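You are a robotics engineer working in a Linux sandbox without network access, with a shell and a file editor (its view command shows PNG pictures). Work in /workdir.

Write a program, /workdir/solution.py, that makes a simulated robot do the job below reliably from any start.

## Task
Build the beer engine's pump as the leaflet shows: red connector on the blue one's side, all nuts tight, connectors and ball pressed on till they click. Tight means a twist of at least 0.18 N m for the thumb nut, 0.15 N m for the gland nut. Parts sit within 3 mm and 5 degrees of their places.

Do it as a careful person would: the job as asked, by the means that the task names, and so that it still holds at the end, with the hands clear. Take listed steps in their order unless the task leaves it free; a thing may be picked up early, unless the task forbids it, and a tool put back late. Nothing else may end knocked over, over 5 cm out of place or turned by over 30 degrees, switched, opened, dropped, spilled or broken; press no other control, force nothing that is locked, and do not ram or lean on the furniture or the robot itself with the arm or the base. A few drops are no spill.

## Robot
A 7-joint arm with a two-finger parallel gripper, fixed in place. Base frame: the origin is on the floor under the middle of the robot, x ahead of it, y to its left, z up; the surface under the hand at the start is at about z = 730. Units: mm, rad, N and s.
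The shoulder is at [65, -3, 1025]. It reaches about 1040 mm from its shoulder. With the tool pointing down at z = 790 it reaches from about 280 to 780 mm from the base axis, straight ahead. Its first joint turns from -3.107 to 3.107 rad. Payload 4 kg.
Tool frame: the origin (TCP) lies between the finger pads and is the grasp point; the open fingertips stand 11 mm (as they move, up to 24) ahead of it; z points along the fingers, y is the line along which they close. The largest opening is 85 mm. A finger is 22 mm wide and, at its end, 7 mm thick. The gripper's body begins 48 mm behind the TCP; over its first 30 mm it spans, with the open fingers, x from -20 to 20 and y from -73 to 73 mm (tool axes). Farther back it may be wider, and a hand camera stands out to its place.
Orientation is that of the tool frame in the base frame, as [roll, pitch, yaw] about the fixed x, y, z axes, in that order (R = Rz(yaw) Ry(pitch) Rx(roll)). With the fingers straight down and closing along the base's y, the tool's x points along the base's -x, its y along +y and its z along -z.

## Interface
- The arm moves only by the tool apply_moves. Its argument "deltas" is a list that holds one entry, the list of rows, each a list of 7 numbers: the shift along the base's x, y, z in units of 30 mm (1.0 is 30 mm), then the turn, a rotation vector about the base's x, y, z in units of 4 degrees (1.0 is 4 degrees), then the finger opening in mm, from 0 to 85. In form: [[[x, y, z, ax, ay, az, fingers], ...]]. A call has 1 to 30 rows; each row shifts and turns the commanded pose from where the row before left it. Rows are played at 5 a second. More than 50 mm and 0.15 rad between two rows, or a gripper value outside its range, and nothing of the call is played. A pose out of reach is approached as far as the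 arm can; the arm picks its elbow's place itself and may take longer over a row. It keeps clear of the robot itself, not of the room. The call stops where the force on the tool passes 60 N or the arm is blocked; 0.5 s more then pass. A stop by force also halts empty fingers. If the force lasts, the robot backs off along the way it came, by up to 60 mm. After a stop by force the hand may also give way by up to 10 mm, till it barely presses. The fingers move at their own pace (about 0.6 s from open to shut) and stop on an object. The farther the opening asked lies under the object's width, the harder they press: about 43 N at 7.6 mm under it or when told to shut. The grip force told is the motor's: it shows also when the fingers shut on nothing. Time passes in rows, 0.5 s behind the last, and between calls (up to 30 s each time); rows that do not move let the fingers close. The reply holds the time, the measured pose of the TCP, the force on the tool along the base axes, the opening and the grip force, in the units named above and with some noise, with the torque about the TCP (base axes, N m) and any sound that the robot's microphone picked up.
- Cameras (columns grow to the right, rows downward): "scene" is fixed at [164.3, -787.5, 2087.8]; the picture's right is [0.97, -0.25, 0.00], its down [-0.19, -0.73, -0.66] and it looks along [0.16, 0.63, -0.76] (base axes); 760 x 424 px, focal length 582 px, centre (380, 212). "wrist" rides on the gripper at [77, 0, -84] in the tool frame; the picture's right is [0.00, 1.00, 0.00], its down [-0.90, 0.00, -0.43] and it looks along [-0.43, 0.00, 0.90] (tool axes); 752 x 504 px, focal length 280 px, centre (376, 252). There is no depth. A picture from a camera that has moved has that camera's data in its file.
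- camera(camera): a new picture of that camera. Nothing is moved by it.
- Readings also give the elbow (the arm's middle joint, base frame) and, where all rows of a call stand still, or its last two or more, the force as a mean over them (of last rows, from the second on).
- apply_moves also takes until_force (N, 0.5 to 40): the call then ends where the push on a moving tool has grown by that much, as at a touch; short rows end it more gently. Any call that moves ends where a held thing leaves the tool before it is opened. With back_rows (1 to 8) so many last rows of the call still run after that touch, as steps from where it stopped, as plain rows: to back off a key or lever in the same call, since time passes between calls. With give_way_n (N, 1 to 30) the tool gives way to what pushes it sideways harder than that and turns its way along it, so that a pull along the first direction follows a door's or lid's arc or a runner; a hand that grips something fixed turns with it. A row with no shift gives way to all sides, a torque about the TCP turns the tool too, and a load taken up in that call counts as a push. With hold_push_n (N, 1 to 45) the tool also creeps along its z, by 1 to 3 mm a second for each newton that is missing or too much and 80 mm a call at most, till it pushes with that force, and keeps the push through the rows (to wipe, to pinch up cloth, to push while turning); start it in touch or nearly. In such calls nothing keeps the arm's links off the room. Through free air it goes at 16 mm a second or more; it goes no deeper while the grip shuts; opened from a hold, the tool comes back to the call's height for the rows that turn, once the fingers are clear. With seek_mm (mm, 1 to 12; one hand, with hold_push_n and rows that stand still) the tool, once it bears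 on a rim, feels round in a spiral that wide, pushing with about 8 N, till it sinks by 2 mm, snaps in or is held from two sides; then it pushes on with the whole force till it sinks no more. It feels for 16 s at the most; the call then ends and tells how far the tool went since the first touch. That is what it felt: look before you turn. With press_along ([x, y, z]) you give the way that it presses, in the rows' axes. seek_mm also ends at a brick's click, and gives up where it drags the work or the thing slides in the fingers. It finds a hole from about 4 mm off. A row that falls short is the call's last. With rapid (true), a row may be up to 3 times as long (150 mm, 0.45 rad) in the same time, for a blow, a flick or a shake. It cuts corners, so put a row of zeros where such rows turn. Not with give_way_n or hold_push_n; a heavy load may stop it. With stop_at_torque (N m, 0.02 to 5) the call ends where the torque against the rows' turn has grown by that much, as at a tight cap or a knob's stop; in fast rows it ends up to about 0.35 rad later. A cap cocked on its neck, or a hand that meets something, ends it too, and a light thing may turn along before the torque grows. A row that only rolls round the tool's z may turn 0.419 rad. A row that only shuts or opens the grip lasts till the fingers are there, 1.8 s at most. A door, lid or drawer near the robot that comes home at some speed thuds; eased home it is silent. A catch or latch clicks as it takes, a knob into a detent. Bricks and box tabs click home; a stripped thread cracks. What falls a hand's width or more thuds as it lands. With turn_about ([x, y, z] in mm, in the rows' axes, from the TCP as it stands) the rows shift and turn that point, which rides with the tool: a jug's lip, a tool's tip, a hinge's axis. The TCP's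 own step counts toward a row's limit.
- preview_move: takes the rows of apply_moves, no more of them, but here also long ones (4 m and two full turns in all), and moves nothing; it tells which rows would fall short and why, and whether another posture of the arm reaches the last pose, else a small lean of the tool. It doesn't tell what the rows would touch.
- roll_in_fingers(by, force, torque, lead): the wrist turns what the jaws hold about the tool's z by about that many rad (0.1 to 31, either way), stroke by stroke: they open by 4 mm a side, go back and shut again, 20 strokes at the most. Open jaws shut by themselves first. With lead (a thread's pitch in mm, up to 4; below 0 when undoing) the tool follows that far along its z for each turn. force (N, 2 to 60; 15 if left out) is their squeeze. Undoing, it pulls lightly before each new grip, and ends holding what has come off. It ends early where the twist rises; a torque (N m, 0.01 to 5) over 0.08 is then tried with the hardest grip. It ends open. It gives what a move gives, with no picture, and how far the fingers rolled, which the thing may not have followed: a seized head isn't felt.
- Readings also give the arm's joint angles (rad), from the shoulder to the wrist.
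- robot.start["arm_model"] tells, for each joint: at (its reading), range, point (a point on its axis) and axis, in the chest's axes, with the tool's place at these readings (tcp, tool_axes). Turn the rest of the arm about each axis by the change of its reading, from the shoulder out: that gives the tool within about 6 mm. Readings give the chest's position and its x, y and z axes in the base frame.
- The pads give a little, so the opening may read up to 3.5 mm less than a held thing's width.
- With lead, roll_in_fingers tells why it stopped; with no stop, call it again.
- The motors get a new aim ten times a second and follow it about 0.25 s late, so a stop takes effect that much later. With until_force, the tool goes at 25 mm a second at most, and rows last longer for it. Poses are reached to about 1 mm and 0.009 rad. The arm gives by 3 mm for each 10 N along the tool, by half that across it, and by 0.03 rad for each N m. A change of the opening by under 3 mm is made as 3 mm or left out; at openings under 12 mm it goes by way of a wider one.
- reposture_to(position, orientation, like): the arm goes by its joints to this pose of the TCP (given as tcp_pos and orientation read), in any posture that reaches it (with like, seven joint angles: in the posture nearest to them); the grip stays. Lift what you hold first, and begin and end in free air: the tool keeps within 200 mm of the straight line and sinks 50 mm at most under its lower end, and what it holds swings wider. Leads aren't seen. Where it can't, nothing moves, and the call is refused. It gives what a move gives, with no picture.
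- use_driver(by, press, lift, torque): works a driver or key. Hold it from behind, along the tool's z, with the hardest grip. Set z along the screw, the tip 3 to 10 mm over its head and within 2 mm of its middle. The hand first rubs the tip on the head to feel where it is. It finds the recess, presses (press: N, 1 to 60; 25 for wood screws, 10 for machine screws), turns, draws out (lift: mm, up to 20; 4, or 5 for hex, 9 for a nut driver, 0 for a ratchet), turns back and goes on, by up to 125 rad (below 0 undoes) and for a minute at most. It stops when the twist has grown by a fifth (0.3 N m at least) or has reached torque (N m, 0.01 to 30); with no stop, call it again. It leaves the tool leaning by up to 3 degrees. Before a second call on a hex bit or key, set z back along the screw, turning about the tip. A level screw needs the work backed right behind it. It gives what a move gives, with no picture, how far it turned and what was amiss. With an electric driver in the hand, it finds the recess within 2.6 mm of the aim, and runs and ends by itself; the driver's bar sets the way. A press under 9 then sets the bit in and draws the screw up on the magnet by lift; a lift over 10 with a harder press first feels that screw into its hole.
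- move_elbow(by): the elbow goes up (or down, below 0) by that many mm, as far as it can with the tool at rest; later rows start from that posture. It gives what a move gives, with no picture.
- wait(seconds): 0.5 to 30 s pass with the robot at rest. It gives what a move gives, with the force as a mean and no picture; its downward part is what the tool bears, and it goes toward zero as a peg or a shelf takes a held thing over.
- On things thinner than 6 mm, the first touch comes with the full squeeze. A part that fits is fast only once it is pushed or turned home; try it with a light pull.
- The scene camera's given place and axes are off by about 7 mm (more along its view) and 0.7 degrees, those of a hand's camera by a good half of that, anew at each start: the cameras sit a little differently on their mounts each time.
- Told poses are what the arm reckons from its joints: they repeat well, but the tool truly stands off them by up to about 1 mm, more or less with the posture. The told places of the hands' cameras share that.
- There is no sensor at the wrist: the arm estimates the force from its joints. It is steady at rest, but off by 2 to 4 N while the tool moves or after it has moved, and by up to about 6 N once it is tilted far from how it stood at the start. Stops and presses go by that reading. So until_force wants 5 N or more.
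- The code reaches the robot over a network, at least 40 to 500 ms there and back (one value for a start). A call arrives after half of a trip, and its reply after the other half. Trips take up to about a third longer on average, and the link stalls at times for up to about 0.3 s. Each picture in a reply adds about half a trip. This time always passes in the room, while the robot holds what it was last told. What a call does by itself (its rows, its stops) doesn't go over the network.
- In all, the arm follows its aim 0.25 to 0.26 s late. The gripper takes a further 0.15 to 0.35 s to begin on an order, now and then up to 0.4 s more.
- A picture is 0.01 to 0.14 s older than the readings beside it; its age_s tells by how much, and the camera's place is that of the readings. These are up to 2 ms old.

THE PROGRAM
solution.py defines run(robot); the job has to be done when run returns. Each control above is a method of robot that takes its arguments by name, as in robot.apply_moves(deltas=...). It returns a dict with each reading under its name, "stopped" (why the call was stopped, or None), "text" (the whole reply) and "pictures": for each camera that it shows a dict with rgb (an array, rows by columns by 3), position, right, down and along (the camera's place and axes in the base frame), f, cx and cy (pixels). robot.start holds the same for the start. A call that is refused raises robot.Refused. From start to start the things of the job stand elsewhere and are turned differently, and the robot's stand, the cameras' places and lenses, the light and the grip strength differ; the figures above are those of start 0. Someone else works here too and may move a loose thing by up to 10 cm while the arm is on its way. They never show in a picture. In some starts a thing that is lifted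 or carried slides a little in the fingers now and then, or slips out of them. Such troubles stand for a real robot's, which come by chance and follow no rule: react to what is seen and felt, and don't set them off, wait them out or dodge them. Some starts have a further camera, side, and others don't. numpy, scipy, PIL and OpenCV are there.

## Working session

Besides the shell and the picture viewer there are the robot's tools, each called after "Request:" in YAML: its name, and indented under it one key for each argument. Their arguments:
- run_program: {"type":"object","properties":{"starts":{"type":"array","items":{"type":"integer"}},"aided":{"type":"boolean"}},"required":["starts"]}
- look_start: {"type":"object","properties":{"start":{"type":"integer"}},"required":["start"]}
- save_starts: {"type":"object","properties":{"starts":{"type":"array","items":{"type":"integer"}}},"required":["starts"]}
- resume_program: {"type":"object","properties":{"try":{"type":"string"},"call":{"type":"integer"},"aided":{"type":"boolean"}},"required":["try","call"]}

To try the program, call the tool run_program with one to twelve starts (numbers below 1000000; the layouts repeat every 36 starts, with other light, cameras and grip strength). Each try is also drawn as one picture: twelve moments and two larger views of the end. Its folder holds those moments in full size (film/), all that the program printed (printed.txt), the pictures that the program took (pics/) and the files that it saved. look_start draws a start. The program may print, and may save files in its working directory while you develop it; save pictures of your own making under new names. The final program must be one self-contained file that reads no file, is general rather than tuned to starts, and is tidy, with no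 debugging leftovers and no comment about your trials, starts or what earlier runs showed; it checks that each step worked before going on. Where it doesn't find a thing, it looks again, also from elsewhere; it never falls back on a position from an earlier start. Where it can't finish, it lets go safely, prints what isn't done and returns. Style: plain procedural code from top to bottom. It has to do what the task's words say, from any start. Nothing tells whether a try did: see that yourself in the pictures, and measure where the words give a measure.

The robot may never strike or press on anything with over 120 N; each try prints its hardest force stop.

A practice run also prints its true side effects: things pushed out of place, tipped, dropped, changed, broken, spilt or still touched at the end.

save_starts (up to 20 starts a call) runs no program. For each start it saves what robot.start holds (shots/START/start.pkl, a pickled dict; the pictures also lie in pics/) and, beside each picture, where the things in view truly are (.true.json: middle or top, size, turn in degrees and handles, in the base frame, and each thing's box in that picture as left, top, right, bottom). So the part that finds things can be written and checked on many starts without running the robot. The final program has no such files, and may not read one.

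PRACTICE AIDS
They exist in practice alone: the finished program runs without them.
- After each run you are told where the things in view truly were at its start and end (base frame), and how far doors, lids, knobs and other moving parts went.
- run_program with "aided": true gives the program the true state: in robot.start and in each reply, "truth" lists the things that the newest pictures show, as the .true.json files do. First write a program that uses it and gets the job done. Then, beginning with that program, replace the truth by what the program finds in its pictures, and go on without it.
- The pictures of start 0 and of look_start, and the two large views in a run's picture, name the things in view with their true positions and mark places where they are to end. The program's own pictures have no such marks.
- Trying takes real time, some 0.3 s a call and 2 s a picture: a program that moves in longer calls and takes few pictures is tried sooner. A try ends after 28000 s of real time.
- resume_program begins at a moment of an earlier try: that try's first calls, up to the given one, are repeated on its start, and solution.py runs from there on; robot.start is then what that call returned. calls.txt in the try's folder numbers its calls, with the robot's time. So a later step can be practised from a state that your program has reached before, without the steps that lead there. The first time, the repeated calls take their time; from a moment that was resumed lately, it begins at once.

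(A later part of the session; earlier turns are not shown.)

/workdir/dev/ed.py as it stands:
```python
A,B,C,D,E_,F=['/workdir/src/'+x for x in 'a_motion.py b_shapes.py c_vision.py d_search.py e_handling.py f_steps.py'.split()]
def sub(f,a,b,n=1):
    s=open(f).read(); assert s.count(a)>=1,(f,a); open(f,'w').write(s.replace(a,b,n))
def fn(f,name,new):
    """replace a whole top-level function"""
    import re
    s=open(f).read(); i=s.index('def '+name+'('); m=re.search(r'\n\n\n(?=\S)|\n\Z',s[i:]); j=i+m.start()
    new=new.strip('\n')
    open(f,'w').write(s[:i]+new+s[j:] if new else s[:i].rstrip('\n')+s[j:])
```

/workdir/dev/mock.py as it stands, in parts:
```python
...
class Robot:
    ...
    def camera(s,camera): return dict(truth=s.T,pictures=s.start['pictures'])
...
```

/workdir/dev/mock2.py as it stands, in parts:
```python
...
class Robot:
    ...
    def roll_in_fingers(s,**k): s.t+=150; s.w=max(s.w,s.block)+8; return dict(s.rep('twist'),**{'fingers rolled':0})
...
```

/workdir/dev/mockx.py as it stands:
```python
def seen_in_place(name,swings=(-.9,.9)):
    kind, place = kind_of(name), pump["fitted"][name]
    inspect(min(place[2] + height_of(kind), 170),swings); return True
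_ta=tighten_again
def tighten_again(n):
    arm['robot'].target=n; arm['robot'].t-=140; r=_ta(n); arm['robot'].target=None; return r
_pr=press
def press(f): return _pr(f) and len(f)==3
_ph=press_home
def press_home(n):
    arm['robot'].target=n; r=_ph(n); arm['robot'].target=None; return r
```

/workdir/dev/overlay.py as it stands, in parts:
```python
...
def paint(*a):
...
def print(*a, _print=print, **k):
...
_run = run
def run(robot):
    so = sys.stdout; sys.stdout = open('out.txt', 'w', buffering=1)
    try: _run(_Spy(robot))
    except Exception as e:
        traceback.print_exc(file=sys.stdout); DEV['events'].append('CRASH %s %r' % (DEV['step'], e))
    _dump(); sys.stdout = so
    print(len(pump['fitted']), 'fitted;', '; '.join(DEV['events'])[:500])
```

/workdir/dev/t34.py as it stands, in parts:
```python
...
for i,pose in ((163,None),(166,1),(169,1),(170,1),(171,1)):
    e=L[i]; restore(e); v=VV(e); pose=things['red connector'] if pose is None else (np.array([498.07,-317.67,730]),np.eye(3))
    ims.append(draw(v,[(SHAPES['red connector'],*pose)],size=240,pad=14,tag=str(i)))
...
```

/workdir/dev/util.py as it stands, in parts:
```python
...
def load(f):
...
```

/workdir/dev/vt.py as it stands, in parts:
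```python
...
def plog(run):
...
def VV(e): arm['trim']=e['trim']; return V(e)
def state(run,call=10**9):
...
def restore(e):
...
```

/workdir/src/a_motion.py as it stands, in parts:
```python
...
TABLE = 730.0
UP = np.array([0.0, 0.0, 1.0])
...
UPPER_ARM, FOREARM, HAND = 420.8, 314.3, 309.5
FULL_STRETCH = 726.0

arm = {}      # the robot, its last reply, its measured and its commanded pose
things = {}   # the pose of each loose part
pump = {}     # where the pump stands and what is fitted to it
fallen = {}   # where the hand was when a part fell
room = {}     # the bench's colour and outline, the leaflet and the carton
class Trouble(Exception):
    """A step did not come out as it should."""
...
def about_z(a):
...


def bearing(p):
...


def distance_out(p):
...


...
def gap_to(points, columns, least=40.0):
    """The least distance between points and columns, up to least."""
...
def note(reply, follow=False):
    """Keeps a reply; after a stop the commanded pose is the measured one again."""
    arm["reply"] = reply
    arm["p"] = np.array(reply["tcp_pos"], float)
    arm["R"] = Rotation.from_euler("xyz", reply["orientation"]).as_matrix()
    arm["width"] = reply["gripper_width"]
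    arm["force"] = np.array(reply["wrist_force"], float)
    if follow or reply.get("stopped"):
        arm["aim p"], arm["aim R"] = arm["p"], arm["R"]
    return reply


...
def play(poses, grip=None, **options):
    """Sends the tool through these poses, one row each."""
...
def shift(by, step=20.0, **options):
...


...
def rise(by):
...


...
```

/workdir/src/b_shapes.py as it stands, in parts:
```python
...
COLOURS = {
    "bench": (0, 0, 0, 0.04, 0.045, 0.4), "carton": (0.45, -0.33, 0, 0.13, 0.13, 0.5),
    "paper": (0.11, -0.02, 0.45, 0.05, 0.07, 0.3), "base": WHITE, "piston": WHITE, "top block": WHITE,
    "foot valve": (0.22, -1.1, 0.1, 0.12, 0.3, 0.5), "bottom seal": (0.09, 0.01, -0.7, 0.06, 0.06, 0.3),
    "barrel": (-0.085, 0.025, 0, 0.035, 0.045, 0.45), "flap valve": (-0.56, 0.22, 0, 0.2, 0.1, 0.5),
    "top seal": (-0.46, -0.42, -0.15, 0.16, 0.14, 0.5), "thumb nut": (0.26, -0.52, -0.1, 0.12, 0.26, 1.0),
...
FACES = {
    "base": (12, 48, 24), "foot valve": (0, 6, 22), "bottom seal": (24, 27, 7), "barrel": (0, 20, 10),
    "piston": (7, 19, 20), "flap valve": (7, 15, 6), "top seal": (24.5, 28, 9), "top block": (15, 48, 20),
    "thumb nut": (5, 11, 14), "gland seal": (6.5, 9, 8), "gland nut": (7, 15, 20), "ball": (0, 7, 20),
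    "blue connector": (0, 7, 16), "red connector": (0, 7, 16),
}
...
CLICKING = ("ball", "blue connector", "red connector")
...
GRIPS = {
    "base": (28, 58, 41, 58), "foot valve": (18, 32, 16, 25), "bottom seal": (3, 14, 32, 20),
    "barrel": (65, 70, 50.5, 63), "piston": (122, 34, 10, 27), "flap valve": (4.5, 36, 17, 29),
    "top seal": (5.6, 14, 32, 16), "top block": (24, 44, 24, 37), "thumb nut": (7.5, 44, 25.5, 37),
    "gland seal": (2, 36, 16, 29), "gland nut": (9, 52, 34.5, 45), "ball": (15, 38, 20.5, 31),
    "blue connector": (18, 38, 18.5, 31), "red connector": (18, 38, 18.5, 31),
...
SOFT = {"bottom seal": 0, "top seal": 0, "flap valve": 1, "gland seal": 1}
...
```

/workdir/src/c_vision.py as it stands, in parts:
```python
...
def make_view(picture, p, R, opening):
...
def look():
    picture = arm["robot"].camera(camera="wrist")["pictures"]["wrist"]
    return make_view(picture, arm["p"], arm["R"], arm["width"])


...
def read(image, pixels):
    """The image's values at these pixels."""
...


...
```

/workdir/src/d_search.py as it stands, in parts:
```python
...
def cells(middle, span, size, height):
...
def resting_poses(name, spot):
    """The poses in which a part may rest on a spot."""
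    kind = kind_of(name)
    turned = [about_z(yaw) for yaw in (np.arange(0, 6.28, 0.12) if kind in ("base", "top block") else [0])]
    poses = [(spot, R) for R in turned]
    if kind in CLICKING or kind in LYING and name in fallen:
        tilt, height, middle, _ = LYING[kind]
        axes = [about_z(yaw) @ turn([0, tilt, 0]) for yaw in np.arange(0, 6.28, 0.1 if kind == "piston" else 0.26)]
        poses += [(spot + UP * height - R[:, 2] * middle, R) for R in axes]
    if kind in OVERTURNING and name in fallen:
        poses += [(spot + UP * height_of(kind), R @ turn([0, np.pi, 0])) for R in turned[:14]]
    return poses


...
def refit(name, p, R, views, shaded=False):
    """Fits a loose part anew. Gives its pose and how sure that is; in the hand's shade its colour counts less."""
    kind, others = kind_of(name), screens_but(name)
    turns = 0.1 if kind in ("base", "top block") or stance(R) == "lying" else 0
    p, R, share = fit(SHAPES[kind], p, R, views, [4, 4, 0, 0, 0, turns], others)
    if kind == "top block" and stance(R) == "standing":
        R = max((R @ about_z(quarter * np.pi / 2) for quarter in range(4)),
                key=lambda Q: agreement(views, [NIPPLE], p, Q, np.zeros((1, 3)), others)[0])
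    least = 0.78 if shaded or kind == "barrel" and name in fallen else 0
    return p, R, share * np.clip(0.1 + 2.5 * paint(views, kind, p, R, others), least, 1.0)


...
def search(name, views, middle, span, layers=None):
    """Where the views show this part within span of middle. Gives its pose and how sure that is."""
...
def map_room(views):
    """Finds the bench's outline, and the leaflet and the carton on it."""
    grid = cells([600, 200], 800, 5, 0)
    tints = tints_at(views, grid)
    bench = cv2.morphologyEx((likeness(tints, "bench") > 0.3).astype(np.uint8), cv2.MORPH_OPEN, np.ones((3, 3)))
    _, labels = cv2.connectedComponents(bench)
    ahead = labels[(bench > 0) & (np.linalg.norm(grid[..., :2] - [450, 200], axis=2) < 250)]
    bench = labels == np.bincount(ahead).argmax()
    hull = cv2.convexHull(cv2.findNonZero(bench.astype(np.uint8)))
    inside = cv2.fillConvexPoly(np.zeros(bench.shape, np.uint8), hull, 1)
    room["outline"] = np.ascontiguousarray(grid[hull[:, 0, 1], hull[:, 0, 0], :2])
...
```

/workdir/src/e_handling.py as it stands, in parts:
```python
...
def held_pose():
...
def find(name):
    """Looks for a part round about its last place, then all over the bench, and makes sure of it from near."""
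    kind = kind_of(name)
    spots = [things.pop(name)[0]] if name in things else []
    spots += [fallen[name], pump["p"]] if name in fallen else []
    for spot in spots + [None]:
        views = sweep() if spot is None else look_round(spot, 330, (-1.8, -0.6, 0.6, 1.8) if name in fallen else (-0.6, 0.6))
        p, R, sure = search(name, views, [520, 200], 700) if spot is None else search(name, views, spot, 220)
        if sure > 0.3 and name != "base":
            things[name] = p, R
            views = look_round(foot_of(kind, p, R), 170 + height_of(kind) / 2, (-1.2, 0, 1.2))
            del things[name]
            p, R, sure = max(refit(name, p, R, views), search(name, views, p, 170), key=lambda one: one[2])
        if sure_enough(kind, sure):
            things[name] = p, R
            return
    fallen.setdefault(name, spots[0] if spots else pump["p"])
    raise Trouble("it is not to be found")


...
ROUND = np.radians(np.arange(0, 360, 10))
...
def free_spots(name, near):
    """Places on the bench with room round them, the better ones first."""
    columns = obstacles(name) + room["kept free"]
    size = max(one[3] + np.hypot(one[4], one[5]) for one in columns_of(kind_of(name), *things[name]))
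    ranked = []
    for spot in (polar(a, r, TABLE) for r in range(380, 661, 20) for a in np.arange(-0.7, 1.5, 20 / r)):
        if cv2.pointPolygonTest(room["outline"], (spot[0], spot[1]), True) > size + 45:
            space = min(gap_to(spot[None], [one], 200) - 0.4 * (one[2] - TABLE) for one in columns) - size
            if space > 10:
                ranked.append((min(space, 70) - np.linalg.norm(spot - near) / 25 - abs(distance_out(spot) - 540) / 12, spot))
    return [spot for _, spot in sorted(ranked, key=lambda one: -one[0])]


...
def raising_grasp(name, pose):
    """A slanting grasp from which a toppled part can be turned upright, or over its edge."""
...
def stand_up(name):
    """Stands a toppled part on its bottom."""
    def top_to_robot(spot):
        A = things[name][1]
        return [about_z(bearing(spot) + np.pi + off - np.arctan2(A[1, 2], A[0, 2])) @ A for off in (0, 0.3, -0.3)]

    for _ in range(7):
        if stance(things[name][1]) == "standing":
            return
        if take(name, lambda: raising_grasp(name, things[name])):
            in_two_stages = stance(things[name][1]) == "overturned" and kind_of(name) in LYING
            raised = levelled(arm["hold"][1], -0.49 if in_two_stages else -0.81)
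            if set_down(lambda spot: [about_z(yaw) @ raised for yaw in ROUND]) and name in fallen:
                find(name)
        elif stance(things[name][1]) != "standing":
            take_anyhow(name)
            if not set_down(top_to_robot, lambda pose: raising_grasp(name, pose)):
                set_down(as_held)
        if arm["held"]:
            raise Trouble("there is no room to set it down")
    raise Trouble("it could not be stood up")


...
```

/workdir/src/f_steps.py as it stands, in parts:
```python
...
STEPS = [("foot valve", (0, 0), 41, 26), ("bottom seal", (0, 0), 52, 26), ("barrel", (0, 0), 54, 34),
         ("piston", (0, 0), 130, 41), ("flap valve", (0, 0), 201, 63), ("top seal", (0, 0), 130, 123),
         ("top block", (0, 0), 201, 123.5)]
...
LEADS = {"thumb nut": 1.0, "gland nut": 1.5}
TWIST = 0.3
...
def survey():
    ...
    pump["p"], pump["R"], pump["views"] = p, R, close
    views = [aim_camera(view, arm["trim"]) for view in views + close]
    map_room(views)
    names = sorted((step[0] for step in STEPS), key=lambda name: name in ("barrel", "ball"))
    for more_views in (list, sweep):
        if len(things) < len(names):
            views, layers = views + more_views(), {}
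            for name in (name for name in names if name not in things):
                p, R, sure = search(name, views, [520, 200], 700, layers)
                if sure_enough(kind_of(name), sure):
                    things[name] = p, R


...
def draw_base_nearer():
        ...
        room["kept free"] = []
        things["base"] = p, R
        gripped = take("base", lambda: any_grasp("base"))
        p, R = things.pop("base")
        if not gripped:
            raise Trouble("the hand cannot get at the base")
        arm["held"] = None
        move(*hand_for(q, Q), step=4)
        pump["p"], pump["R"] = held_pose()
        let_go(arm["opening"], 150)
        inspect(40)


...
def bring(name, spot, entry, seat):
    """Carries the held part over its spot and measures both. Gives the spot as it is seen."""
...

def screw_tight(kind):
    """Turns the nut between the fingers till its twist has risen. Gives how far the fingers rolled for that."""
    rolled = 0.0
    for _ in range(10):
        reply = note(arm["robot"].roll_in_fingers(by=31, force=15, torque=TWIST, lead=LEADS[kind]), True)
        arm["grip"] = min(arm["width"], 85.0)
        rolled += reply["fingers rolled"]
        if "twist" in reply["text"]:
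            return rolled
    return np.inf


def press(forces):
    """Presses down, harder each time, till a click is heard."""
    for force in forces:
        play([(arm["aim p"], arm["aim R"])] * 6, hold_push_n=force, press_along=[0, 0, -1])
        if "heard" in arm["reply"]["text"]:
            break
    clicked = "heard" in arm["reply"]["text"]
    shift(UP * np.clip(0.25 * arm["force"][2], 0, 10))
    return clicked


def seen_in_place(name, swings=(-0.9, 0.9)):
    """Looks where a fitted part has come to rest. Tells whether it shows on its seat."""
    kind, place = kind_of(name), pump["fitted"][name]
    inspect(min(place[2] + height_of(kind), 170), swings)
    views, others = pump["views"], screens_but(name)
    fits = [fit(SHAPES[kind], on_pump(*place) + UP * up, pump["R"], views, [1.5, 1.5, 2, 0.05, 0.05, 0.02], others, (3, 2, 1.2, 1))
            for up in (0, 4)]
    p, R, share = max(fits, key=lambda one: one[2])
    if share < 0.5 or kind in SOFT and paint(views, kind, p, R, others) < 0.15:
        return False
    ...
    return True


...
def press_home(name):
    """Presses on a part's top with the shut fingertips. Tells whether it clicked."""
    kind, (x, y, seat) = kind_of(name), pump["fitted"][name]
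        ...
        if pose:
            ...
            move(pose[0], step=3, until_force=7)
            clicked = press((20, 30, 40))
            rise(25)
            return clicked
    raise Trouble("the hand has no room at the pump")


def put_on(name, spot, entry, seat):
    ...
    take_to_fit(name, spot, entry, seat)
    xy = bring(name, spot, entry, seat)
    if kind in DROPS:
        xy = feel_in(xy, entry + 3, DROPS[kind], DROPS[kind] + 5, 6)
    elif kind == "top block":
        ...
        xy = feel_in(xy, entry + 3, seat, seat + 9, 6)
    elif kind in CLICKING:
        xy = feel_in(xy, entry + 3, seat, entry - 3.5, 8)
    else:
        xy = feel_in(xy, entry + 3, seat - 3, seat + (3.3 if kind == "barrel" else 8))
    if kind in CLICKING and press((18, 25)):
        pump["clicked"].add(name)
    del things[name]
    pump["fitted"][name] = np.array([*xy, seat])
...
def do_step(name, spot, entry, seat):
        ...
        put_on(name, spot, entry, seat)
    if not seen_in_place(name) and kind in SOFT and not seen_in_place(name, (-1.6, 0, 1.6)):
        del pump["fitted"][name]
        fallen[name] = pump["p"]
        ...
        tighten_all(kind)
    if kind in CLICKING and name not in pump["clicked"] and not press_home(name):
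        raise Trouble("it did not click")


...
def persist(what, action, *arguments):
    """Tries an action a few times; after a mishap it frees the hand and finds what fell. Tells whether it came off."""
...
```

View /tmp/a.png

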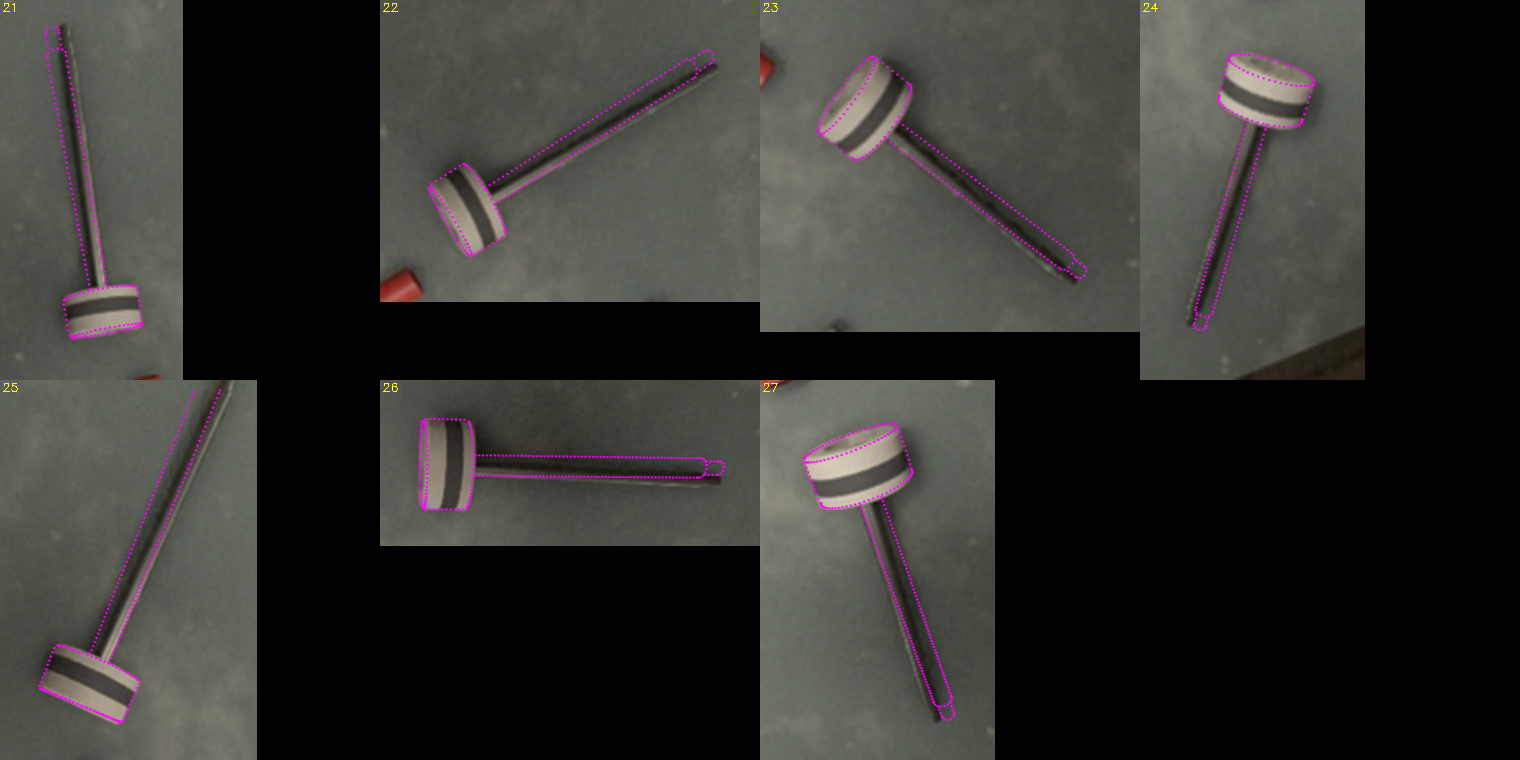

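```bash
cd /workdir; cat runs/02[5678]*/out.txt | grep -o "heard.*" | sed 's/[0-9.]\+/N/g' | cut -c1-110| sort | uniq -c | sort -rn | head; cat runs/02[5678]*/out.txt | grep "roll_in" | sed 's/.*\] //; s/[0-9.]\+/N/g' | cut -c1-250 | sort | uniq -c | sort -rn | head; cat runs/02[68]*/out.txt | grep "heard: snap" | awk '{print $3}' | sort | uniq -c; grep -n "heard" dev/mock2.py
```

```text
     30 heard: thud
     30 heard: snap
      7 heard: thud | stopped in row N: the held thing left the tool; the commanded pose is now the measured one
      2 heard: thud, thud
      1 heard: thud, thud, thud | fingers rolled: N | stopped: the grip shut on nothing
      1 heard: thud | fingers rolled: N | stopped: the grip shut on nothing
    161 fingers rolled: N | stopped: the twist at the wrist rose to the torque asked for
    111 fingers rolled: N
     98 fingers rolled: N | stopped: the jaws are shut, and hold nothing
     10 fingers rolled: N | stopped: the grip shut on nothing
      3 fingers rolled: N | stopped: it turns too hard, or the strokes slip, at about N N m
      1 heard: thud, thud, thud | fingers rolled: N | stopped: the grip shut on nothing
      1 heard: thud | fingers rolled: N | stopped: the grip shut on nothing
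     25 press
      5 press_home/press
47:        s.t+=.7; return s.rep('heard' if 'hold_push_n' in k else '')
```

```bash
cd /workdir; cat runs/02[68]*/out.txt | grep "> seen_in_place" | sed 's/thumb nut [1-4]/tn/; s/ connector//; s/ valve//; s/ seal/S/; s/ block//; s/ nut/N/' | python3 -c "
import sys,re,collections
D=collections.defaultdict(list)
for l in sys.stdin:
    m=re.search(r'seen_in_place (\S+) (\S+) \[[^\]]*\] \[([^\]]*)\]',l); D[m[1]].append(max(float(x) for x in m[3].split(',')))
for k,v in D.items(): print(k,len(v),sorted(v)[:12])
"; for r in runs/02[68]*; do echo $r $(tail -n 30 $r/out.txt | grep -o "^  [0-9]* [0-9]*s" | tail -1) $(stat -c %y $r/out.txt | cut -c12-19) $(stat -c %y $r/state*.pkl | sort | head -1 | cut -c12-19); done
```

```text
foot 17 [0.71, 0.73, 0.77, 0.77, 0.78, 0.79, 0.79, 0.8, 0.81, 0.82, 0.85, 0.86]
bottomS 17 [0.84, 0.86, 0.86, 0.87, 0.87, 0.87, 0.87, 0.87, 0.87, 0.88, 0.88, 0.88]
barrel 15 [0.59, 0.6, 0.7, 0.7, 0.7, 0.7, 0.72, 0.73, 0.73, 0.74, 0.74, 0.74]
piston 15 [0.77, 0.78, 0.84, 0.85, 0.85, 0.86, 0.86, 0.87, 0.87, 0.88, 0.88, 0.9]
flap 15 [0.7, 0.74, 0.78, 0.78, 0.79, 0.79, 0.85, 0.85, 0.85, 0.85, 0.86, 0.87]
topS 15 [0.77, 0.78, 0.81, 0.81, 0.83, 0.83, 0.83, 0.84, 0.85, 0.85, 0.85, 0.86]
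top 13 [0.75, 0.8, 0.81, 0.82, 0.84, 0.86, 0.87, 0.88, 0.89, 0.9, 0.91, 0.92]
tn 56 [0.23, 0.33, 0.76, 0.78, 0.79, 0.8, 0.81, 0.82, 0.83, 0.84, 0.84, 0.84]
glandS 11 [0.74, 0.76, 0.76, 0.76, 0.77, 0.79, 0.79, 0.79, 0.82, 0.88, 0.88]
glandN 11 [0.81, 0.83, 0.83, 0.83, 0.83, 0.84, 0.84, 0.84, 0.84, 0.85, 0.89]
blue 11 [0.0, 0.0, 0.0, 0.0, 0.0, 0.83, 0.86, 0.86, 0.86, 0.89, 0.91]
red 10 [0.79, 0.81, 0.84, 0.85, 0.85, 0.86, 0.86, 0.86, 0.88, 0.89]
ball 14 [0.76, 0.76, 0.76, 0.76, 0.78, 0.81, 0.82, 0.83, 0.85, 0.86, 0.86, 0.86]
runs/026_start184 1161 2860s 16:20:40 14:32:16
runs/026_start185 739 2081s 16:31:52 14:26:09
runs/026_start187 782 2324s 16:29:54 14:25:17
runs/026_start190 651 2266s 16:37:07 14:25:15
runs/026_start191 697 1275s 15:18:17 14:25:04
runs/026_start192 418 757s 15:01:21 14:24:00
runs/026_start194 786 2264s 16:28:35 14:26:31
runs/026_start195 626 1739s 16:10:08 14:26:18
runs/026_start199 945 2314s 16:47:29 14:26:22
runs/026_start205 76 124s 14:27:19
runs/026_start207 794 1657s 15:34:44 14:24:26
runs/026_start214 573 1517s 15:49:13 14:26:15
runs/028_start184 1701 3685s 21:22:10 18:08:48
runs/028_start187 993 2667s 20:01:34 18:02:10
runs/028_start191 735 2064s 19:46:17 18:02:45
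runs/028_start192 761 2072s 19:42:03 18:03:09
runs/028_start199 758 2155s 19:52:09 18:02:08
runs/028_start207 719 2217s 19:50:37 18:02:13
runs/028_start900 318 706s 18:21:33 18:02:47
runs/028_start901 332 624s 18:20:39 18:01:51
runs/028_start910 462 708s 18:23:40 18:02:42
runs/028_start915 246 434s 18:14:09 18:03:39stat: cannot statx 'runs/026_start205/state*.pkl': No such file or directory
```

```bash
cd /workdir; grep -B2 -A3 "too hard" runs/02[5678]*/out.txt | cut -c1-60,150-330; grep "roll_in" runs/028_start199/out.txt | awk '{print $1,$2,$3}' | tr '\n' ';' ; grep "roll_in" runs/028_start199/out.txt | sed 's/.*\] //' | cut -c1-60 | tr '\n' ';'
```

```text
runs/028_start184/out.txt-  1628 3144s tighten_all/tighten_aq [ 0.24 -0.19  1.39 -1.32] [0.76 0.91] 
runs/028_start184/out.txt-  1629 3145s tighten_all/tighten_a4 -0.19  1.39 -1.32] [0.76 0.91] 
runs/028_start184/out.txt:  1630 3176s tighten_all/tighten_a] w 12.7 0.1 q [ 0.38 -0.3   1.41 -1.97] [0.81 0.92] fingers rolled: 0.593 | stopped: it turns too hard, or the strokes slip, at about 0.09 N m
runs/028_start184/out.txt-  1631 3179s tighten_all/tighten_a] w 0.0 30.3 q [ 0.38 -0.3   1.41 -1.97] [0.81 0.92] fingers rolled: 0.0 | stopped: the jaws are shut, and hold nothing
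runs/028_start184/out.txt-  1632 3182s tighten_all/tighten_a] w 0.0 30.9 q [ 0.38 -0.3   1.41 -1.97] [0.81 0.92] fingers rolled: 0.0 | stopped: the jaws are shut, and hold nothing
runs/028_start184/out.txt-  1633 3184s tighten_all/tighten_a] w 0.0 30.8 q [ 0.38 -0.3   1.41 -1.97] [0.81 0.92] fingers rolled: 0.0 | stopped: the jaws are shut, and hold nothing
--
runs/028_start184/out.txt-  1686 3425s tighten_all/tighten_a3 -0.1   1.4  -1.37] [0.72 0.92] 
runs/028_start184/out.txt-  1687 3426s tighten_all/tighten_a3 -0.1   1.38 -1.37] [0.72 0.91] 
runs/028_start184/out.txt:  1688 3528s tighten_all/tighten_a] w 12.7 0.1 q [-0.46  0.36  1.41  1.46] [0.5  0.96] fingers rolled: 4.014 | stopped: it turns too hard, or the strokes slip, at about 0.12 N m
runs/028_start184/out.txt-  1689 3606s tighten_all/tighten_a] w 12.7 0.0 q [ 0.12 -0.1   1.38 -1.11] [0.71 0.91] fingers rolled: 12.217
runs/028_start184/out.txt:  1690 3661s tighten_all/tighten_a] w 12.7 0.1 q [-0.07  0.05  1.38 -0.29] [0.64 0.91] fingers rolled: 3.159 | stopped: it turns too hard, or the strokes slip, at about 0.15 N m
runs/028_start184/out.txt-  1691 3664s tighten_all/tighten_a] w 0.0 30.2 q [-0.07  0.05  1.38 -0.29] [0.64 0.91] fingers rolled: 0.0 | stopped: the jaws are shut, and hold nothing
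runs/028_start184/out.txt-  1692 3666s tighten_all/tighten_a] w 0.0 31.2 q [-0.07  0.05  1.38 -0.29] [0.64 0.91] fingers rolled: 0.0 | stopped: the jaws are shut, and hold nothing
runs/028_start184/out.txt-  1693 3669s tighten_all/tighten_a] w 0.0 30.0 q [-0.07  0.05  1.38 -0.29] [0.64 0.91] fingers rolled: 0.0 | stopped: the jaws are shut, and hold nothing
301 514s screw_tight;302 586s screw_tight;303 635s screw_tight;327 735s screw_tight;328 796s screw_tight;329 855s screw_tight;330 857s screw_tight;331 859s screw_tight;332 861s screw_tight;333 864s screw_tight;334 866s screw_tight;335 868s screw_tight;336 870s screw_tight;363 967s screw_tight;364 1039s screw_tight;365 1088s screw_tight;391 1186s screw_tight;392 1246s screw_tight;393 1299s screw_tight;406 1352s tighten_all/tighten_again/screw_tight;413 1374s tighten_all/tighten_again/screw_tight;423 1396s tighten_all/tighten_again/screw_tight;430 1416s tighten_all/tighten_again/screw_tight;439 1472s tighten_all/tighten_again/screw_tight;446 1492s tighten_all/tighten_again/screw_tight;453 1512s tighten_all/tighten_again/screw_tight;460 1533s tighten_all/tighten_again/screw_tight;467 1552s tighten_all/tighten_again/screw_tight;474 1572s tighten_all/tighten_again/screw_tight;481 1592s tighten_all/tighten_again/screw_tight;490 1650s tighten_all/tighten_again/screw_tight;559 1809s screw_tight;560 1836s screw_tight;572 1866s tighten_all/tighten_again/screw_tight;fingers rolled: 15.882;fingers rolled: 15.708;fingers rolled: 6.301 | stopped: the twist at the wrist rose;fingers rolled: 15.533;fingers rolled: 12.566;fingers rolled: 9.425 | stopped: the grip shut on nothing;fingers rolled: 0.0 | stopped: the jaws are shut, and hold n;fingers rolled: 0.0 | stopped: the jaws are shut, and hold n;fingers rolled: 0.0 | stopped: the jaws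 are shut, and hold n;fingers rolled: 0.0 | stopped: the jaws are shut, and hold n;fingers rolled: 0.0 | stopped: the jaws are shut, and hold n;fingers rolled: 0.0 | stopped: the jaws are shut, and hold n;fingers rolled: 0.0 | stopped: the jaws are shut, and hold n;fingers rolled: 15.882;fingers rolled: 15.708;fingers rolled: 6.51 | stopped: the twist at the wrist rose ;fingers rolled: 16.755;fingers rolled: 12.566;fingers rolled: 8.308 | stopped: the twist at the wrist rose;fingers rolled: 3.56 | stopped: the twist at the wrist rose ;fingers rolled: 0.559 | stopped: the twist at the wrist rose;fingers rolled: 0.035 | stopped: the twist at the wrist rose;fingers rolled: 0.314 | stopped: the twist at the wrist rose;fingers rolled: 3.368 | stopped: the twist at the wrist rose;fingers rolled: 0.14 | stopped: the twist at the wrist rose ;fingers rolled: 0.035 | stopped: the twist at the wrist rose;fingers rolled: 0.384 | stopped: the twist at the wrist rose;fingers rolled: 0.035 | stopped: the twist at the wrist rose;fingers rolled: 0.192 | stopped: the twist at the wrist rose;fingers rolled: 0.035 | stopped: the twist at the wrist rose;fingers rolled: 4.433 | stopped: the twist at the wrist rose;fingers rolled: 16.057;fingers rolled: 2.513 | stopped: the twist at the wrist rose;fingers rolled: 0.017 | stopped: the twist at the wrist rose;
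```

```bash
cd /workdir; grep -n "^  32[2-9] \|^  33[0-9] \|^  30[0-4] " runs/028_start199/out.txt | cut -c1-260; grep -c "nothing" runs/02[568]*/out.txt
```

```text
413:  300 451s feel_in/lower  until_force=6 ('part', array([ 40.41,  40.54, 150.4 ])) F [-2.5 -0.4  0.6] w 25.5 33.2 q [ 0.39 -0.27  1.18  0.2 ] [0.99 0.71] stopped in row 5: the force on the tool changed by as much as was asked; the commanded pose now lies on
414:  301 514s screw_tight roll_in_fingers  ('tcp', array([452.1, 395.2, 911.4])) F [-2.   0.3 -1.2] w 38.5 0.1 q [ 0.69 -0.48  1.21 -2.96] [1.16 0.75] fingers rolled: 15.882
415:  302 586s screw_tight roll_in_fingers  ('tcp', array([451.9, 395.2, 910.7])) F [-2.7  1.5  0.3] w 38.5 0.1 q [ 0.64 -0.43  1.19 -3.  ] [1.14 0.74] fingers rolled: 15.708
416:  303 635s screw_tight roll_in_fingers  ('tcp', array([452.5, 394.9, 910.3])) F [-1.5  0.1 -0.3] w 38.5 0.0 q [-0.11  0.09  1.13 -0.42] [0.73 0.69] fingers rolled: 6.301 | stopped: the twist at the wrist rose to the torque asked for
417:  304 636s let_go/set_grip   ('tcp', array([452.5, 394.9, 910.3])) F [-1.5  0.4 -0.1] w 38.5 0.1 q [-0.11  0.09  1.13 -0.42] [0.73 0.69] 
441:  322 pic 79 take_standing/take/look
443:  323 666s bring/travel   ('part', array([-41.43, -39.98, 180.9 ])) F [-1.6 -0.7 -0.6] w 26.0 33.5 q [-0.04  0.02  1.1  -0.72] [0.94 0.51] 
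444:  324 pic 80 bring/look
448:  325 668s feel_in/hold_at  until_force=10 ('part', array([-39.49, -39.82, 159.  ])) F [-2.7 -0.3  0.9] w 26.0 32.6 q [-0.04  0.02  1.04 -0.72] [0.93 0.53] 
449:  326 670s feel_in/lower  until_force=6 ('part', array([-39.42, -39.75, 150.5 ])) F [-1.3  0.   0.7] w 26.0 32.4 q [-0.04  0.02  1.02 -0.72] [0.93 0.54] stopped in row 6: the force on the tool changed by as much as was asked; the commanded pose now lies on
450:  327 735s screw_tight roll_in_fingers  ('tcp', array([340. , 395.8, 910.8])) F [-1.8  0.5 -0.3] w 38.7 0.1 q [ 1.08 -0.69  1.22 -3.06] [1.58 0.73] fingers rolled: 15.533
451:  328 796s screw_tight roll_in_fingers  ('tcp', array([339.8, 395.9, 910.5])) F [-0.5 -0.2 -1.5] w 38.7 0.0 q [ 1.1  -0.7   1.22 -3.06] [1.59 0.74] fingers rolled: 12.566
452:  329 855s screw_tight roll_in_fingers  ('tcp', array([341. , 395.7, 913.4])) F [-1.6  0.9  2.2] w 0.0 26.5 q [ 0.21 -0.13  1.02 -0.41] [1.09 0.54] fingers rolled: 9.425 | stopped: the grip shut on nothing
453:  330 857s screw_tight roll_in_fingers  ('tcp', array([341. , 395.8, 913.4])) F [-1.4  1.1  2. ] w 0.0 26.0 q [ 0.21 -0.13  1.02 -0.41] [1.09 0.54] fingers rolled: 0.0 | stopped: the jaws are shut, and hold nothing
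454:  331 859s screw_tight roll_in_fingers  ('tcp', array([341. , 395.8, 913.4])) F [-1.4  1.2  1.9] w 0.0 26.7 q [ 0.21 -0.13  1.02 -0.41] [1.09 0.54] fingers rolled: 0.0 | stopped: the jaws are shut, and hold nothing
455:  332 861s screw_tight roll_in_fingers  ('tcp', array([341. , 395.8, 913.4])) F [-1.2  1.1  1.8] w 0.0 25.8 q [ 0.21 -0.13  1.02 -0.41] [1.09 0.54] fingers rolled: 0.0 | stopped: the jaws are shut, and hold nothing
456:  333 864s screw_tight roll_in_fingers  ('tcp', array([341. , 395.8, 913.4])) F [-1.4  1.1  1.8] w 0.0 26.0 q [ 0.21 -0.13  1.02 -0.41] [1.09 0.54] fingers rolled: 0.0 | stopped: the jaws are shut, and hold nothing
457:  334 866s screw_tight roll_in_fingers  ('tcp', array([341. , 395.8, 913.4])) F [-1.5  1.   1.8] w 0.0 27.1 q [ 0.21 -0.13  1.02 -0.41] [1.09 0.54] fingers rolled: 0.0 | stopped: the jaws are shut, and hold nothing
458:  335 868s screw_tight roll_in_fingers  ('tcp', array([341. , 395.8, 913.4])) F [-1.3  1.1  2.1] w 0.0 27.0 q [ 0.21 -0.13  1.02 -0.41] [1.09 0.54] fingers rolled: 0.0 | stopped: the jaws are shut, and hold nothing
459:  336 870s screw_tight roll_in_fingers  ('tcp', array([341. , 395.8, 913.4])) F [-1.3  1.2  1.9] w 0.0 27.1 q [ 0.21 -0.13  1.02 -0.41] [1.09 0.54] fingers rolled: 0.0 | stopped: the jaws are shut, and hold nothing
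460:  337 872s let_go/set_grip   ('tcp', array([341. , 395.7, 913.3])) F [-2.2  0.7  0.9] w 36.9 0.0 q [ 0.21 -0.13  1.02 -0.41] [1.09 0.54] 
461:  338 872s let_go/rise   ('tcp', array([340.9, 396. , 938.2])) F [-1.9 -0.7 -2.4] w 36.9 0.1 q [ 0.22 -0.12  1.09 -0.42] [1.09 0.51] 
462:  339 874s seen_in_place/inspect/look_from/travel   ('tcp', array([379.8, 395.4, 984.3])) F [-2.4 -0.7  0.3] w 60.1 0.1 q [ 0.33 -0.17  1.26 -0.78] [1.09 0.52] 
runs/025_start0/out.txt:1
runs/025_start13/out.txt:1
runs/025_start30/out.txt:3
runs/026_start184/out.txt:0
runs/026_start185/out.txt:0
runs/026_start187/out.txt:0
runs/026_start190/out.txt:0
runs/026_start191/out.txt:0
runs/026_start192/out.txt:0
runs/026_start194/out.txt:0
runs/026_start195/out.txt:0
runs/026_start199/out.txt:16
runs/026_start205/out.txt:0
runs/026_start207/out.txt:0
runs/026_start214/out.txt:0
runs/028_start184/out.txt:76
runs/028_start187/out.txt:0
runs/028_start191/out.txt:0
runs/028_start192/out.txt:7
runs/028_start199/out.txt:8
runs/028_start207/out.txt:0
runs/028_start900/out.txt:0
runs/028_start901/out.txt:0
runs/028_start910/out.txt:0
runs/028_start915/out.txt:0
```

```bash
cd /workdir; cp -r src src_028; cat > /tmp/e.py <<'E'
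exec(open('/workdir/dev/ed.py').read())
sub(A,'''FULL_STRETCH = 726.0
''','''FULL_STRETCH = 726.0
IN_REACH = ((450, 170), 800)   # the middle and half the side of a square round all that the arm can reach
''')
sub(A,'''    arm["reply"] = reply
''','''    arm["reply"] = reply
    arm["clicked"] |= "snap" in reply["text"]
''')
sub(C,'''    picture = arm["robot"].camera(camera="wrist")["pictures"]["wrist"]
    return make_view(picture, arm["p"], arm["R"], arm["width"])''','''    reply = arm["robot"].camera(camera="wrist")
    arm["clicked"] |= "snap" in reply["text"]
    return make_view(reply["pictures"]["wrist"], arm["p"], arm["R"], arm["width"])''')
sub(D,'0.1 if kind == "piston" else 0.26','0.04 if kind == "piston" else 0.26')
sub(D,'least = 0.78 if shaded or kind == "barrel" and name in fallen else 0','least = 0.78 if shaded or kind == "barrel" and name in fallen else 0.6 * (name in fallen)')
sub(D,'cells([600, 200], 800, 5, 0)','cells([550, 170], 850, 5, 0)')
sub(E_,'search(name, views, [520, 200], 700) if','search(name, views, *IN_REACH) if')
sub(F,'search(name, views, [520, 200], 700, layers)','search(name, views, *IN_REACH, layers)')
sub(E_,'''for yaw in ROUND]) and name in fallen:
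''','''for yaw in ROUND]) and raised[2, 2] < 0.99:
''')
sub(E_,'''            space = min(gap_to(spot[None], [one], 200) - 0.4 * (one[2] - TABLE) for one in columns) - size
            if space > 10:
                ranked.append((min(space, 70) - np.linalg.norm(spot - near) / 25 - abs(distance_out(spot) - 540) / 12, spot))
''','''            gaps = np.array([gap_to(spot[None], [one], 200) for one in columns]) - size
            space = min((gaps - [0.4 * (one[2] - TABLE) for one in columns]).min(), 70)
            if gaps.min() > 12:
                ranked.append((space - 50 * (space < 10) - np.linalg.norm(spot - near) / 25
                               - abs(distance_out(spot) - 540) / 12, spot))
''')
sub(E_,'[:120]','[:400]')
sub(F,'''        pump["p"], pump["R"] = held_pose()
''','''        p, R = held_pose()
        pump["p"], pump["R"] = np.array([p[0], p[1], TABLE]), about_z(np.arctan2(R[1, 0], R[0, 0]))
''')
fn(F,'screw_tight','''
def screw_tight(kind):
    """Turns the nut between the fingers till its twist has risen. Gives how far the fingers rolled for that."""
    rolled = 0.0
    for _ in range(8):
        reply = note(arm["robot"].roll_in_fingers(by=31, force=15, torque=TWIST, lead=LEADS[kind]), True)
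        arm["grip"] = min(arm["width"], 85.0)
        rolled += reply["fingers rolled"]
        if "twist" in reply["text"]:
            return rolled
        if arm["width"] < GRIPS[kind][2] - 4:
            break
    return np.inf
''')
fn(F,'press','''
def press(forces):
    """Presses down, harder each time, till a click is heard."""
    for force in forces:
        play([(arm["aim p"], arm["aim R"])] * 6, hold_push_n=force, press_along=[0, 0, -1])
        if arm["clicked"]:
            break
    shift(UP * np.clip(0.25 * arm["force"][2], 0, 10))
''')
sub(F,'if share < 0.5 or kind in SOFT','if share < 0.47 or kind in SOFT')
sub(F,'''with the shut fingertips. Tells whether it clicked."""''','''with the shut fingertips."""''')
sub(F,'''            clicked = press((20, 30, 40))
            rise(25)
            return clicked
''','''            press((20, 30, 40))
            return rise(25)
''')
sub(F,'''    xy = bring(name, spot, entry, seat)
''','''    xy = bring(name, spot, entry, seat)
    arm["clicked"] = False
''')
sub(F,'''    if kind in CLICKING and press((18, 25)):
        pump["clicked"].add(name)
''','''    if kind in CLICKING:
        press((18, 25))
''')
sub(F,'''    if not seen_in_place(name) and kind in SOFT and not seen_in_place(name, (-1.6, 0, 1.6)):
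''','''    if not (seen_in_place(name) or arm["clicked"] or seen_in_place(name, (-2.2, -0.75, 0.75, 2.2))):
''')
sub(F,'''    if kind in CLICKING and name not in pump["clicked"] and not press_home(name):
        raise Trouble("it did not click")
''','''    if kind in CLICKING and not arm["clicked"]:
        press_home(name)
        if not arm["clicked"]:
            raise Trouble("it did not click")
''')
fn(F,'run','''
def run(robot):
    arm.update({"robot": robot, "held": None, "grip": 85.0, "clicked": False, "trim": np.zeros(6), "failed poses": []})
    pump.update({"fitted": {}})
    room.update({"columns": [], "kept free": []})
    note(robot.start, True)
    not_done = [step[0] for step in STEPS]
    if persist("looking over the bench", survey):
        persist("drawing the base nearer", draw_base_nearer)
        persist("making room round the base", clear_pump)
        for name, *place in STEPS:
            if persist(name, do_step, name, *place):
                not_done.remove(name)
            elif name not in pump["fitted"]:
                break
    persist("freeing the hand", free_hand)
    persist("lifting the hand", rise, 70)
    print("Not done: " + ", ".join(not_done) if not_done else "The pump is built.")
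''')
E
python3 /tmp/e.py; sed -i "s/s.rep('heard' if/s.rep('heard: snap' if/" dev/mock2.py; cat dev/mock2.py; python3 - <<'E'
import pickle,glob
s=pickle.load(open(glob.glob('/workdir/shots/*/start.pkl')[0],'rb')); print(s.keys()); print(s.get('text'))
E
```

```text
"""Kinematic stand-in with faked vision."""
exec(open('/workdir/dev/vt.py').read())
import traceback
G=globals()
def world(st):
    room.clear(); things.clear(); pump.clear()
    if os.path.exists(f'/workdir/dev/world{st}.pkl'):
        r,t,p=pickle.load(open(f'/workdir/dev/world{st}.pkl','rb')); room.update(r); things.update(t); pump.update(p)
    else:
        T={}
        for f in glob.glob(f'/workdir/shots/{st}/pics/*.true.json'):
            for t in json.load(open(f))['things']: T[t['name'],tuple(t['centre'])]=t
        n=0; room['columns']=[]
        for t in T.values():
            k=NAME.get(t['name'],t['name']); p,R=truepose(t)
            if k=='thumb nut': n+=1; k+=f' {n}'
            if k=='base': pump['p'],pump['R']=p,R
            else: things[k]=p,R
        P=np.array([p[:2]+70*heading(a)[:2] for p,R in things.values() for a in ROUND]+[pump['p'][:2]+150*heading(a)[:2] for a in ROUND],np.float32)
        room['outline']=cv2.boxPoints(cv2.minAreaRect(P)); pump['fitted']={}; arm['held']=None
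        rng=np.random.default_rng(st)
        for s in STEPS:
            while s[0] not in things:
                q=np.array([*rng.uniform([0,-500],[1000,900]),TABLE])
                if cv2.pointPolygonTest(room['outline'],(q[0],q[1]),True)>70 and gap_to(q[None],obstacles())>35 and distance_out(q)<900:
                    rp=resting_poses(s[0],q); things[s[0]]=rp[1+int(rng.uniform(0,24))] if kind_of(s[0]) in CLICKING else (q,about_z(rng.uniform(0,6.3)))
    room['kept free']=[]; pump['fitted']={}; pump['views']=[]; pump['clicked']=set()
class Robot:
    class Refused(Exception): pass
    def __init__(s,st):
        s.start=pickle.load(open(f'/workdir/shots/{st}/start.pkl','rb')); s.p=np.array(s.start['tcp_pos']); s.R=Rotation.from_euler('xyz',s.start['orientation']).as_matrix(); s.w=85; s.t=0; s.block=0; s.pics=0; s.calls=0; s.q=None; s.target=None
    def rep(s,text=''):
        q,d=joints_for(s.p,s.R); s.calls+=1
        return dict(s.start,time=s.t,tcp_pos=list(s.p),orientation=list(Rotation.from_matrix(s.R).as_euler('xyz')),gripper_width=max(s.w,s.block),**{'joint angles':list(q)},elbow=[0,0,2000],text=text,stopped=None,grip_force=5)
    def apply_moves(s,deltas,**k):
        assert 1<=len(deltas[0])<=30
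        for r in deltas[0]:
            assert np.linalg.norm(r[:3])*30<=50 and np.radians(np.linalg.norm(r[3:6])*4)<=.15 and 0<=r[6]<=85,r
            s.p=s.p+np.array(r[:3])*30; s.R=Rotation.from_rotvec(np.radians(r[3:6])*4).as_matrix()@s.R; s.w=r[6]; s.t+=max(.2,np.linalg.norm(r[:3])*30/25*('until_force' in k))
            q,d=joints_for(s.p,s.R)
            if d>FULL_STRETCH+6 or d<255 or abs(q[5])>2.08: say('  !reach %.0f q6 %.2f'%(d,q[5]))
            if s.q is not None and abs(q[6]+q[4]*np.cos(q[5])-s.q[6]-s.q[4]*np.cos(s.q[5]))>1: say('  !flip',s.q,q)
            s.q=q
            if COLL:
                P=hand_points(max(s.w,s.block))[::2]@s.R.T+s.p; g=gap_to(P,obstacles(s.target),5)
                if g<-0.6 and not s.fitting or P[:,2].min()<TABLE: say('  !gap %.1f z %.1f'%(g,P[:,2].min()-TABLE))
        s.t+=.7; return s.rep('heard: snap' if 'hold_push_n' in k else '')
    def wait(s,seconds): s.t+=seconds; return s.rep()
    def move_elbow(s,by): return s.rep()
    def roll_in_fingers(s,**k): s.t+=150; s.w=max(s.w,s.block)+8; return dict(s.rep('twist'),**{'fingers rolled':0})
    def reposture_to(s,position,orientation,like): say('  reposture'); s.q=None; s.p=np.array(position); s.R=Rotation.from_euler('xyz',orientation).as_matrix(); return s.rep()
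last=[None]
def say(*a):
    k=(a[0][:6],cur[0])
    if k!=last[0]: print('   ',cur[0],[f.name for f in traceback.extract_stack()[3:-2] if f.name not in('w','play','move','shift')],*a)
    last[0]=k
cur=[''];COLL=True
def look(): arm['robot'].pics+=1
def confirm(name,views): return True
def check_hold(view): return (*held_pose(),.9)
def follow_slide(view): pass
def refit_pump(views,slack=4): return 0.0
def sight(kind,spot,views): return np.array(spot,float)
def fit(shape,p,R,*a,**k): return p,R,0.9
def survey(): world(ST); rise(60); move(polar(.5,450,1090),hand_axes(.5))
_take=take
def take(name,choose):
    r=arm['robot']
    def ch():
        g=choose()
        if g is not None: r.block=g[3]; r.target=name
        return g
    r.fitting=False; ok=_take(name,ch); takes.append(name) if ok else 0; return ok
_let=let_go
def let_go(*a,**k): _let(*a,**k); arm['robot'].block=0; arm['robot'].target=None; arm['robot'].fitting=False
_fp=do_step
def do_step(*s):
    cur[0]=s[0]
    return _fp(*s)
_fi=feel_in
def feel_in(*a): arm['robot'].fitting=True; return _fi(*a)
if os.path.exists('/workdir/dev/mockx.py'): exec(open('/workdir/dev/mockx.py').read())
for ST in map(int,sys.argv[1:]):
    r=Robot(ST); r.fitting=False; t=time.time(); takes=[]; cur[0]=''
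    try: run(r)
    except Exception: traceback.print_exc(file=sys.stdout)
    print(ST,'robot %.0f s, pics %d, calls %d, cpu %.0f, fitted %d'%(r.t,r.pics,r.calls,time.time()-t,len(pump['fitted'])),'extra:',{n:takes.count(n)-1 for n in set(takes) if takes.count(n)>1 or n=='base'},flush=True)
dict_keys(['stopped', 'text', 'time', 'tcp_pos', 'orientation', 'wrist_force', 'moment', 'gripper_width', 'grip_force', 'joint angles', 'elbow', 'chest position', 'chest axes', 'pictures', 'arm_model'])
time: 0.0
tcp_pos: [523.0, -146.1, 1019.1]
orientation: [3.141, 0.002, -3.14]
wrist_force: [0.0, 0.0, 0.0]
moment: [0.0, 0.0, 0.0]
gripper_width: 85.2
grip_force: 0.0
joint angles: [0.154, 0.504, 0.757, 1.393, -0.346, 1.377, -2.532]
elbow: [265.9, 24.9, 1391.0]
chest position: [0.1, -0.0, 1024.8]
chest axes: [[1.0, 0.0004, 0.0], [-0.0004, 1.0, 0.0], [0.0, 0.0, 1.0]]
```

```bash
cd /workdir/dev; cat > t39.py <<'E'
import vt
from vt import *
run='028_start187'; L=plog(run); state(run,700); fallen.clear()
for i in range(160,180): print(i,L[i]['tag'][-60:],[(t['centre'],t['tilt']) for t in L[i]['truth'] if t['name']=='outlet connector'])
name='red connector'
def trial():
    for ids in ((164,165),(166,167,168),(169,170,171)):
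        restore(L[ids[0]]); things.pop(name,None); arm['held']=None; vs=[VV(L[i]) for i in ids]
        r=search(name,vs,[498,-317],170); print(ids,r[0],r[1][:,2],round(r[2],2),paint(vs,name,*r[:2]))
trial()
FACES[name]=(0,8.5,20); trial()
COLOURS[name]=(0.85,-0.05,-0.3,0.35,0.14,0.55); trial()
FACES[name]=(0,7,16); trial()
# piston
run='028_start901'; L=plog(run); state(run,0); fallen['piston']=1
for ids in ((21,22,23,24),(25,26,27)):
    restore(L[ids[0]]); things.pop('piston',None); arm['held']=None; vs=[VV(L[i]) for i in ids]; t=time.time()
    r=search('piston',vs,[680,50],220); print(ids,r[0],r[1][:,2],round(r[2],2),time.time()-t)
run='028_start910'; L=plog(run); state(run,0); e=L[54]; restore(e); arm['held']=None
pose=things['barrel']; t=time.time(); S=free_spots('barrel',pose[0]); print(len(S),time.time()-t)
A=pose[1]
print([(i,round(distance_out(spot))) for i,spot in enumerate(S) for B in [about_z(bearing(spot) + np.pi - np.arctan2(A[1, 2], A[0, 2])) @ A] if raising_grasp('barrel',(spot-B[:,2]*47+UP*25,B))][:12])
E
python3 t39.py
```

```text
160 red connector:find/look_round/look_from/look []
161 red connector:find/look_round/look_from/look []
162 red connector:take_standing/stand_up/take/look_from/look []
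163 red connector:take_standing/stand_up/take/look []
164 red connector:take_standing/stand_up/take/look []
165 nector:take_standing/stand_up/find/look_round/look_from/look []
166 nector:take_standing/stand_up/find/look_round/look_from/look []
167 nector:take_standing/stand_up/find/look_round/look_from/look []
168 nector:take_standing/stand_up/find/look_round/look_from/look []
169 nector:take_standing/stand_up/find/look_round/look_from/look []
170 nector:take_standing/stand_up/find/look_round/look_from/look []
171 nector:take_standing/stand_up/find/look_round/look_from/look []
172 nector:take_standing/stand_up/find/look_round/look_from/look []
173 nector:take_standing/stand_up/find/look_round/look_from/look []
174 nector:take_standing/stand_up/find/look_round/look_from/look []
175 nector:take_standing/stand_up/find/look_round/look_from/look []
176 nector:take_standing/stand_up/find/look_round/look_from/look []
177 nector:take_standing/stand_up/find/look_round/look_from/look []
178 nector:take_standing/stand_up/find/look_round/look_from/look []
179 nector:take_standing/stand_up/find/look_round/look_from/look []
(164, 165) [ 346.2  -411.97  739.29] [-0.24  0.97  0.  ] 0.61 0.5671567
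(166, 167, 168) [ 498.05 -318.13  730.  ] [0. 0. 1.] 0.3 0.10507417
(169, 170, 171) [ 518.31 -319.05  739.29] [-1.  0.  0.] 0.32 0.32866243
(164, 165) [ 339.52 -383.55  739.29] [ 0.21 -0.98  0.  ] 0.59 0.7110089
(166, 167, 168) [ 498.06 -318.13  730.  ] [0. 0. 1.] 0.28 0.09595748
(169, 170, 171) [ 498.07 -317.67  730.  ] [0. 0. 1.] 0.27 0.0942069
(164, 165) [ 337.61 -384.72  739.29] [ 0.23 -0.97  0.  ] 0.59 0.6226008
(166, 167, 168) [ 498.04 -318.13  730.  ] [0. 0. 1.] 0.55 0.22775614
(169, 170, 171) [ 498.07 -317.67  730.  ] [0. 0. 1.] 0.52 0.21887039
(164, 165) [ 346.4  -412.04  739.29] [-0.24  0.97  0.  ] 0.62 0.65071017
(166, 167, 168) [ 498.04 -318.13  730.  ] [0. 0. 1.] 0.58 0.24051791
(169, 170, 171) [ 498.08 -317.66  730.  ] [0. 0. 1.] 0.54 0.23032606
(21, 22, 23, 24) [679.35  59.07 753.89] [ 0.01 -0.99 -0.13] 0.44 4.205529451370239
(25, 26, 27) [682.31  60.04 753.89] [ 0.01 -0.99 -0.13] 0.37 4.379243850708008
64 0.49013280868530273
[(44, 580), (45, 600), (46, 540), (48, 560), (50, 640), (52, 540), (53, 620), (54, 580), (56, 600), (57, 660), (59, 560), (60, 660)]
```

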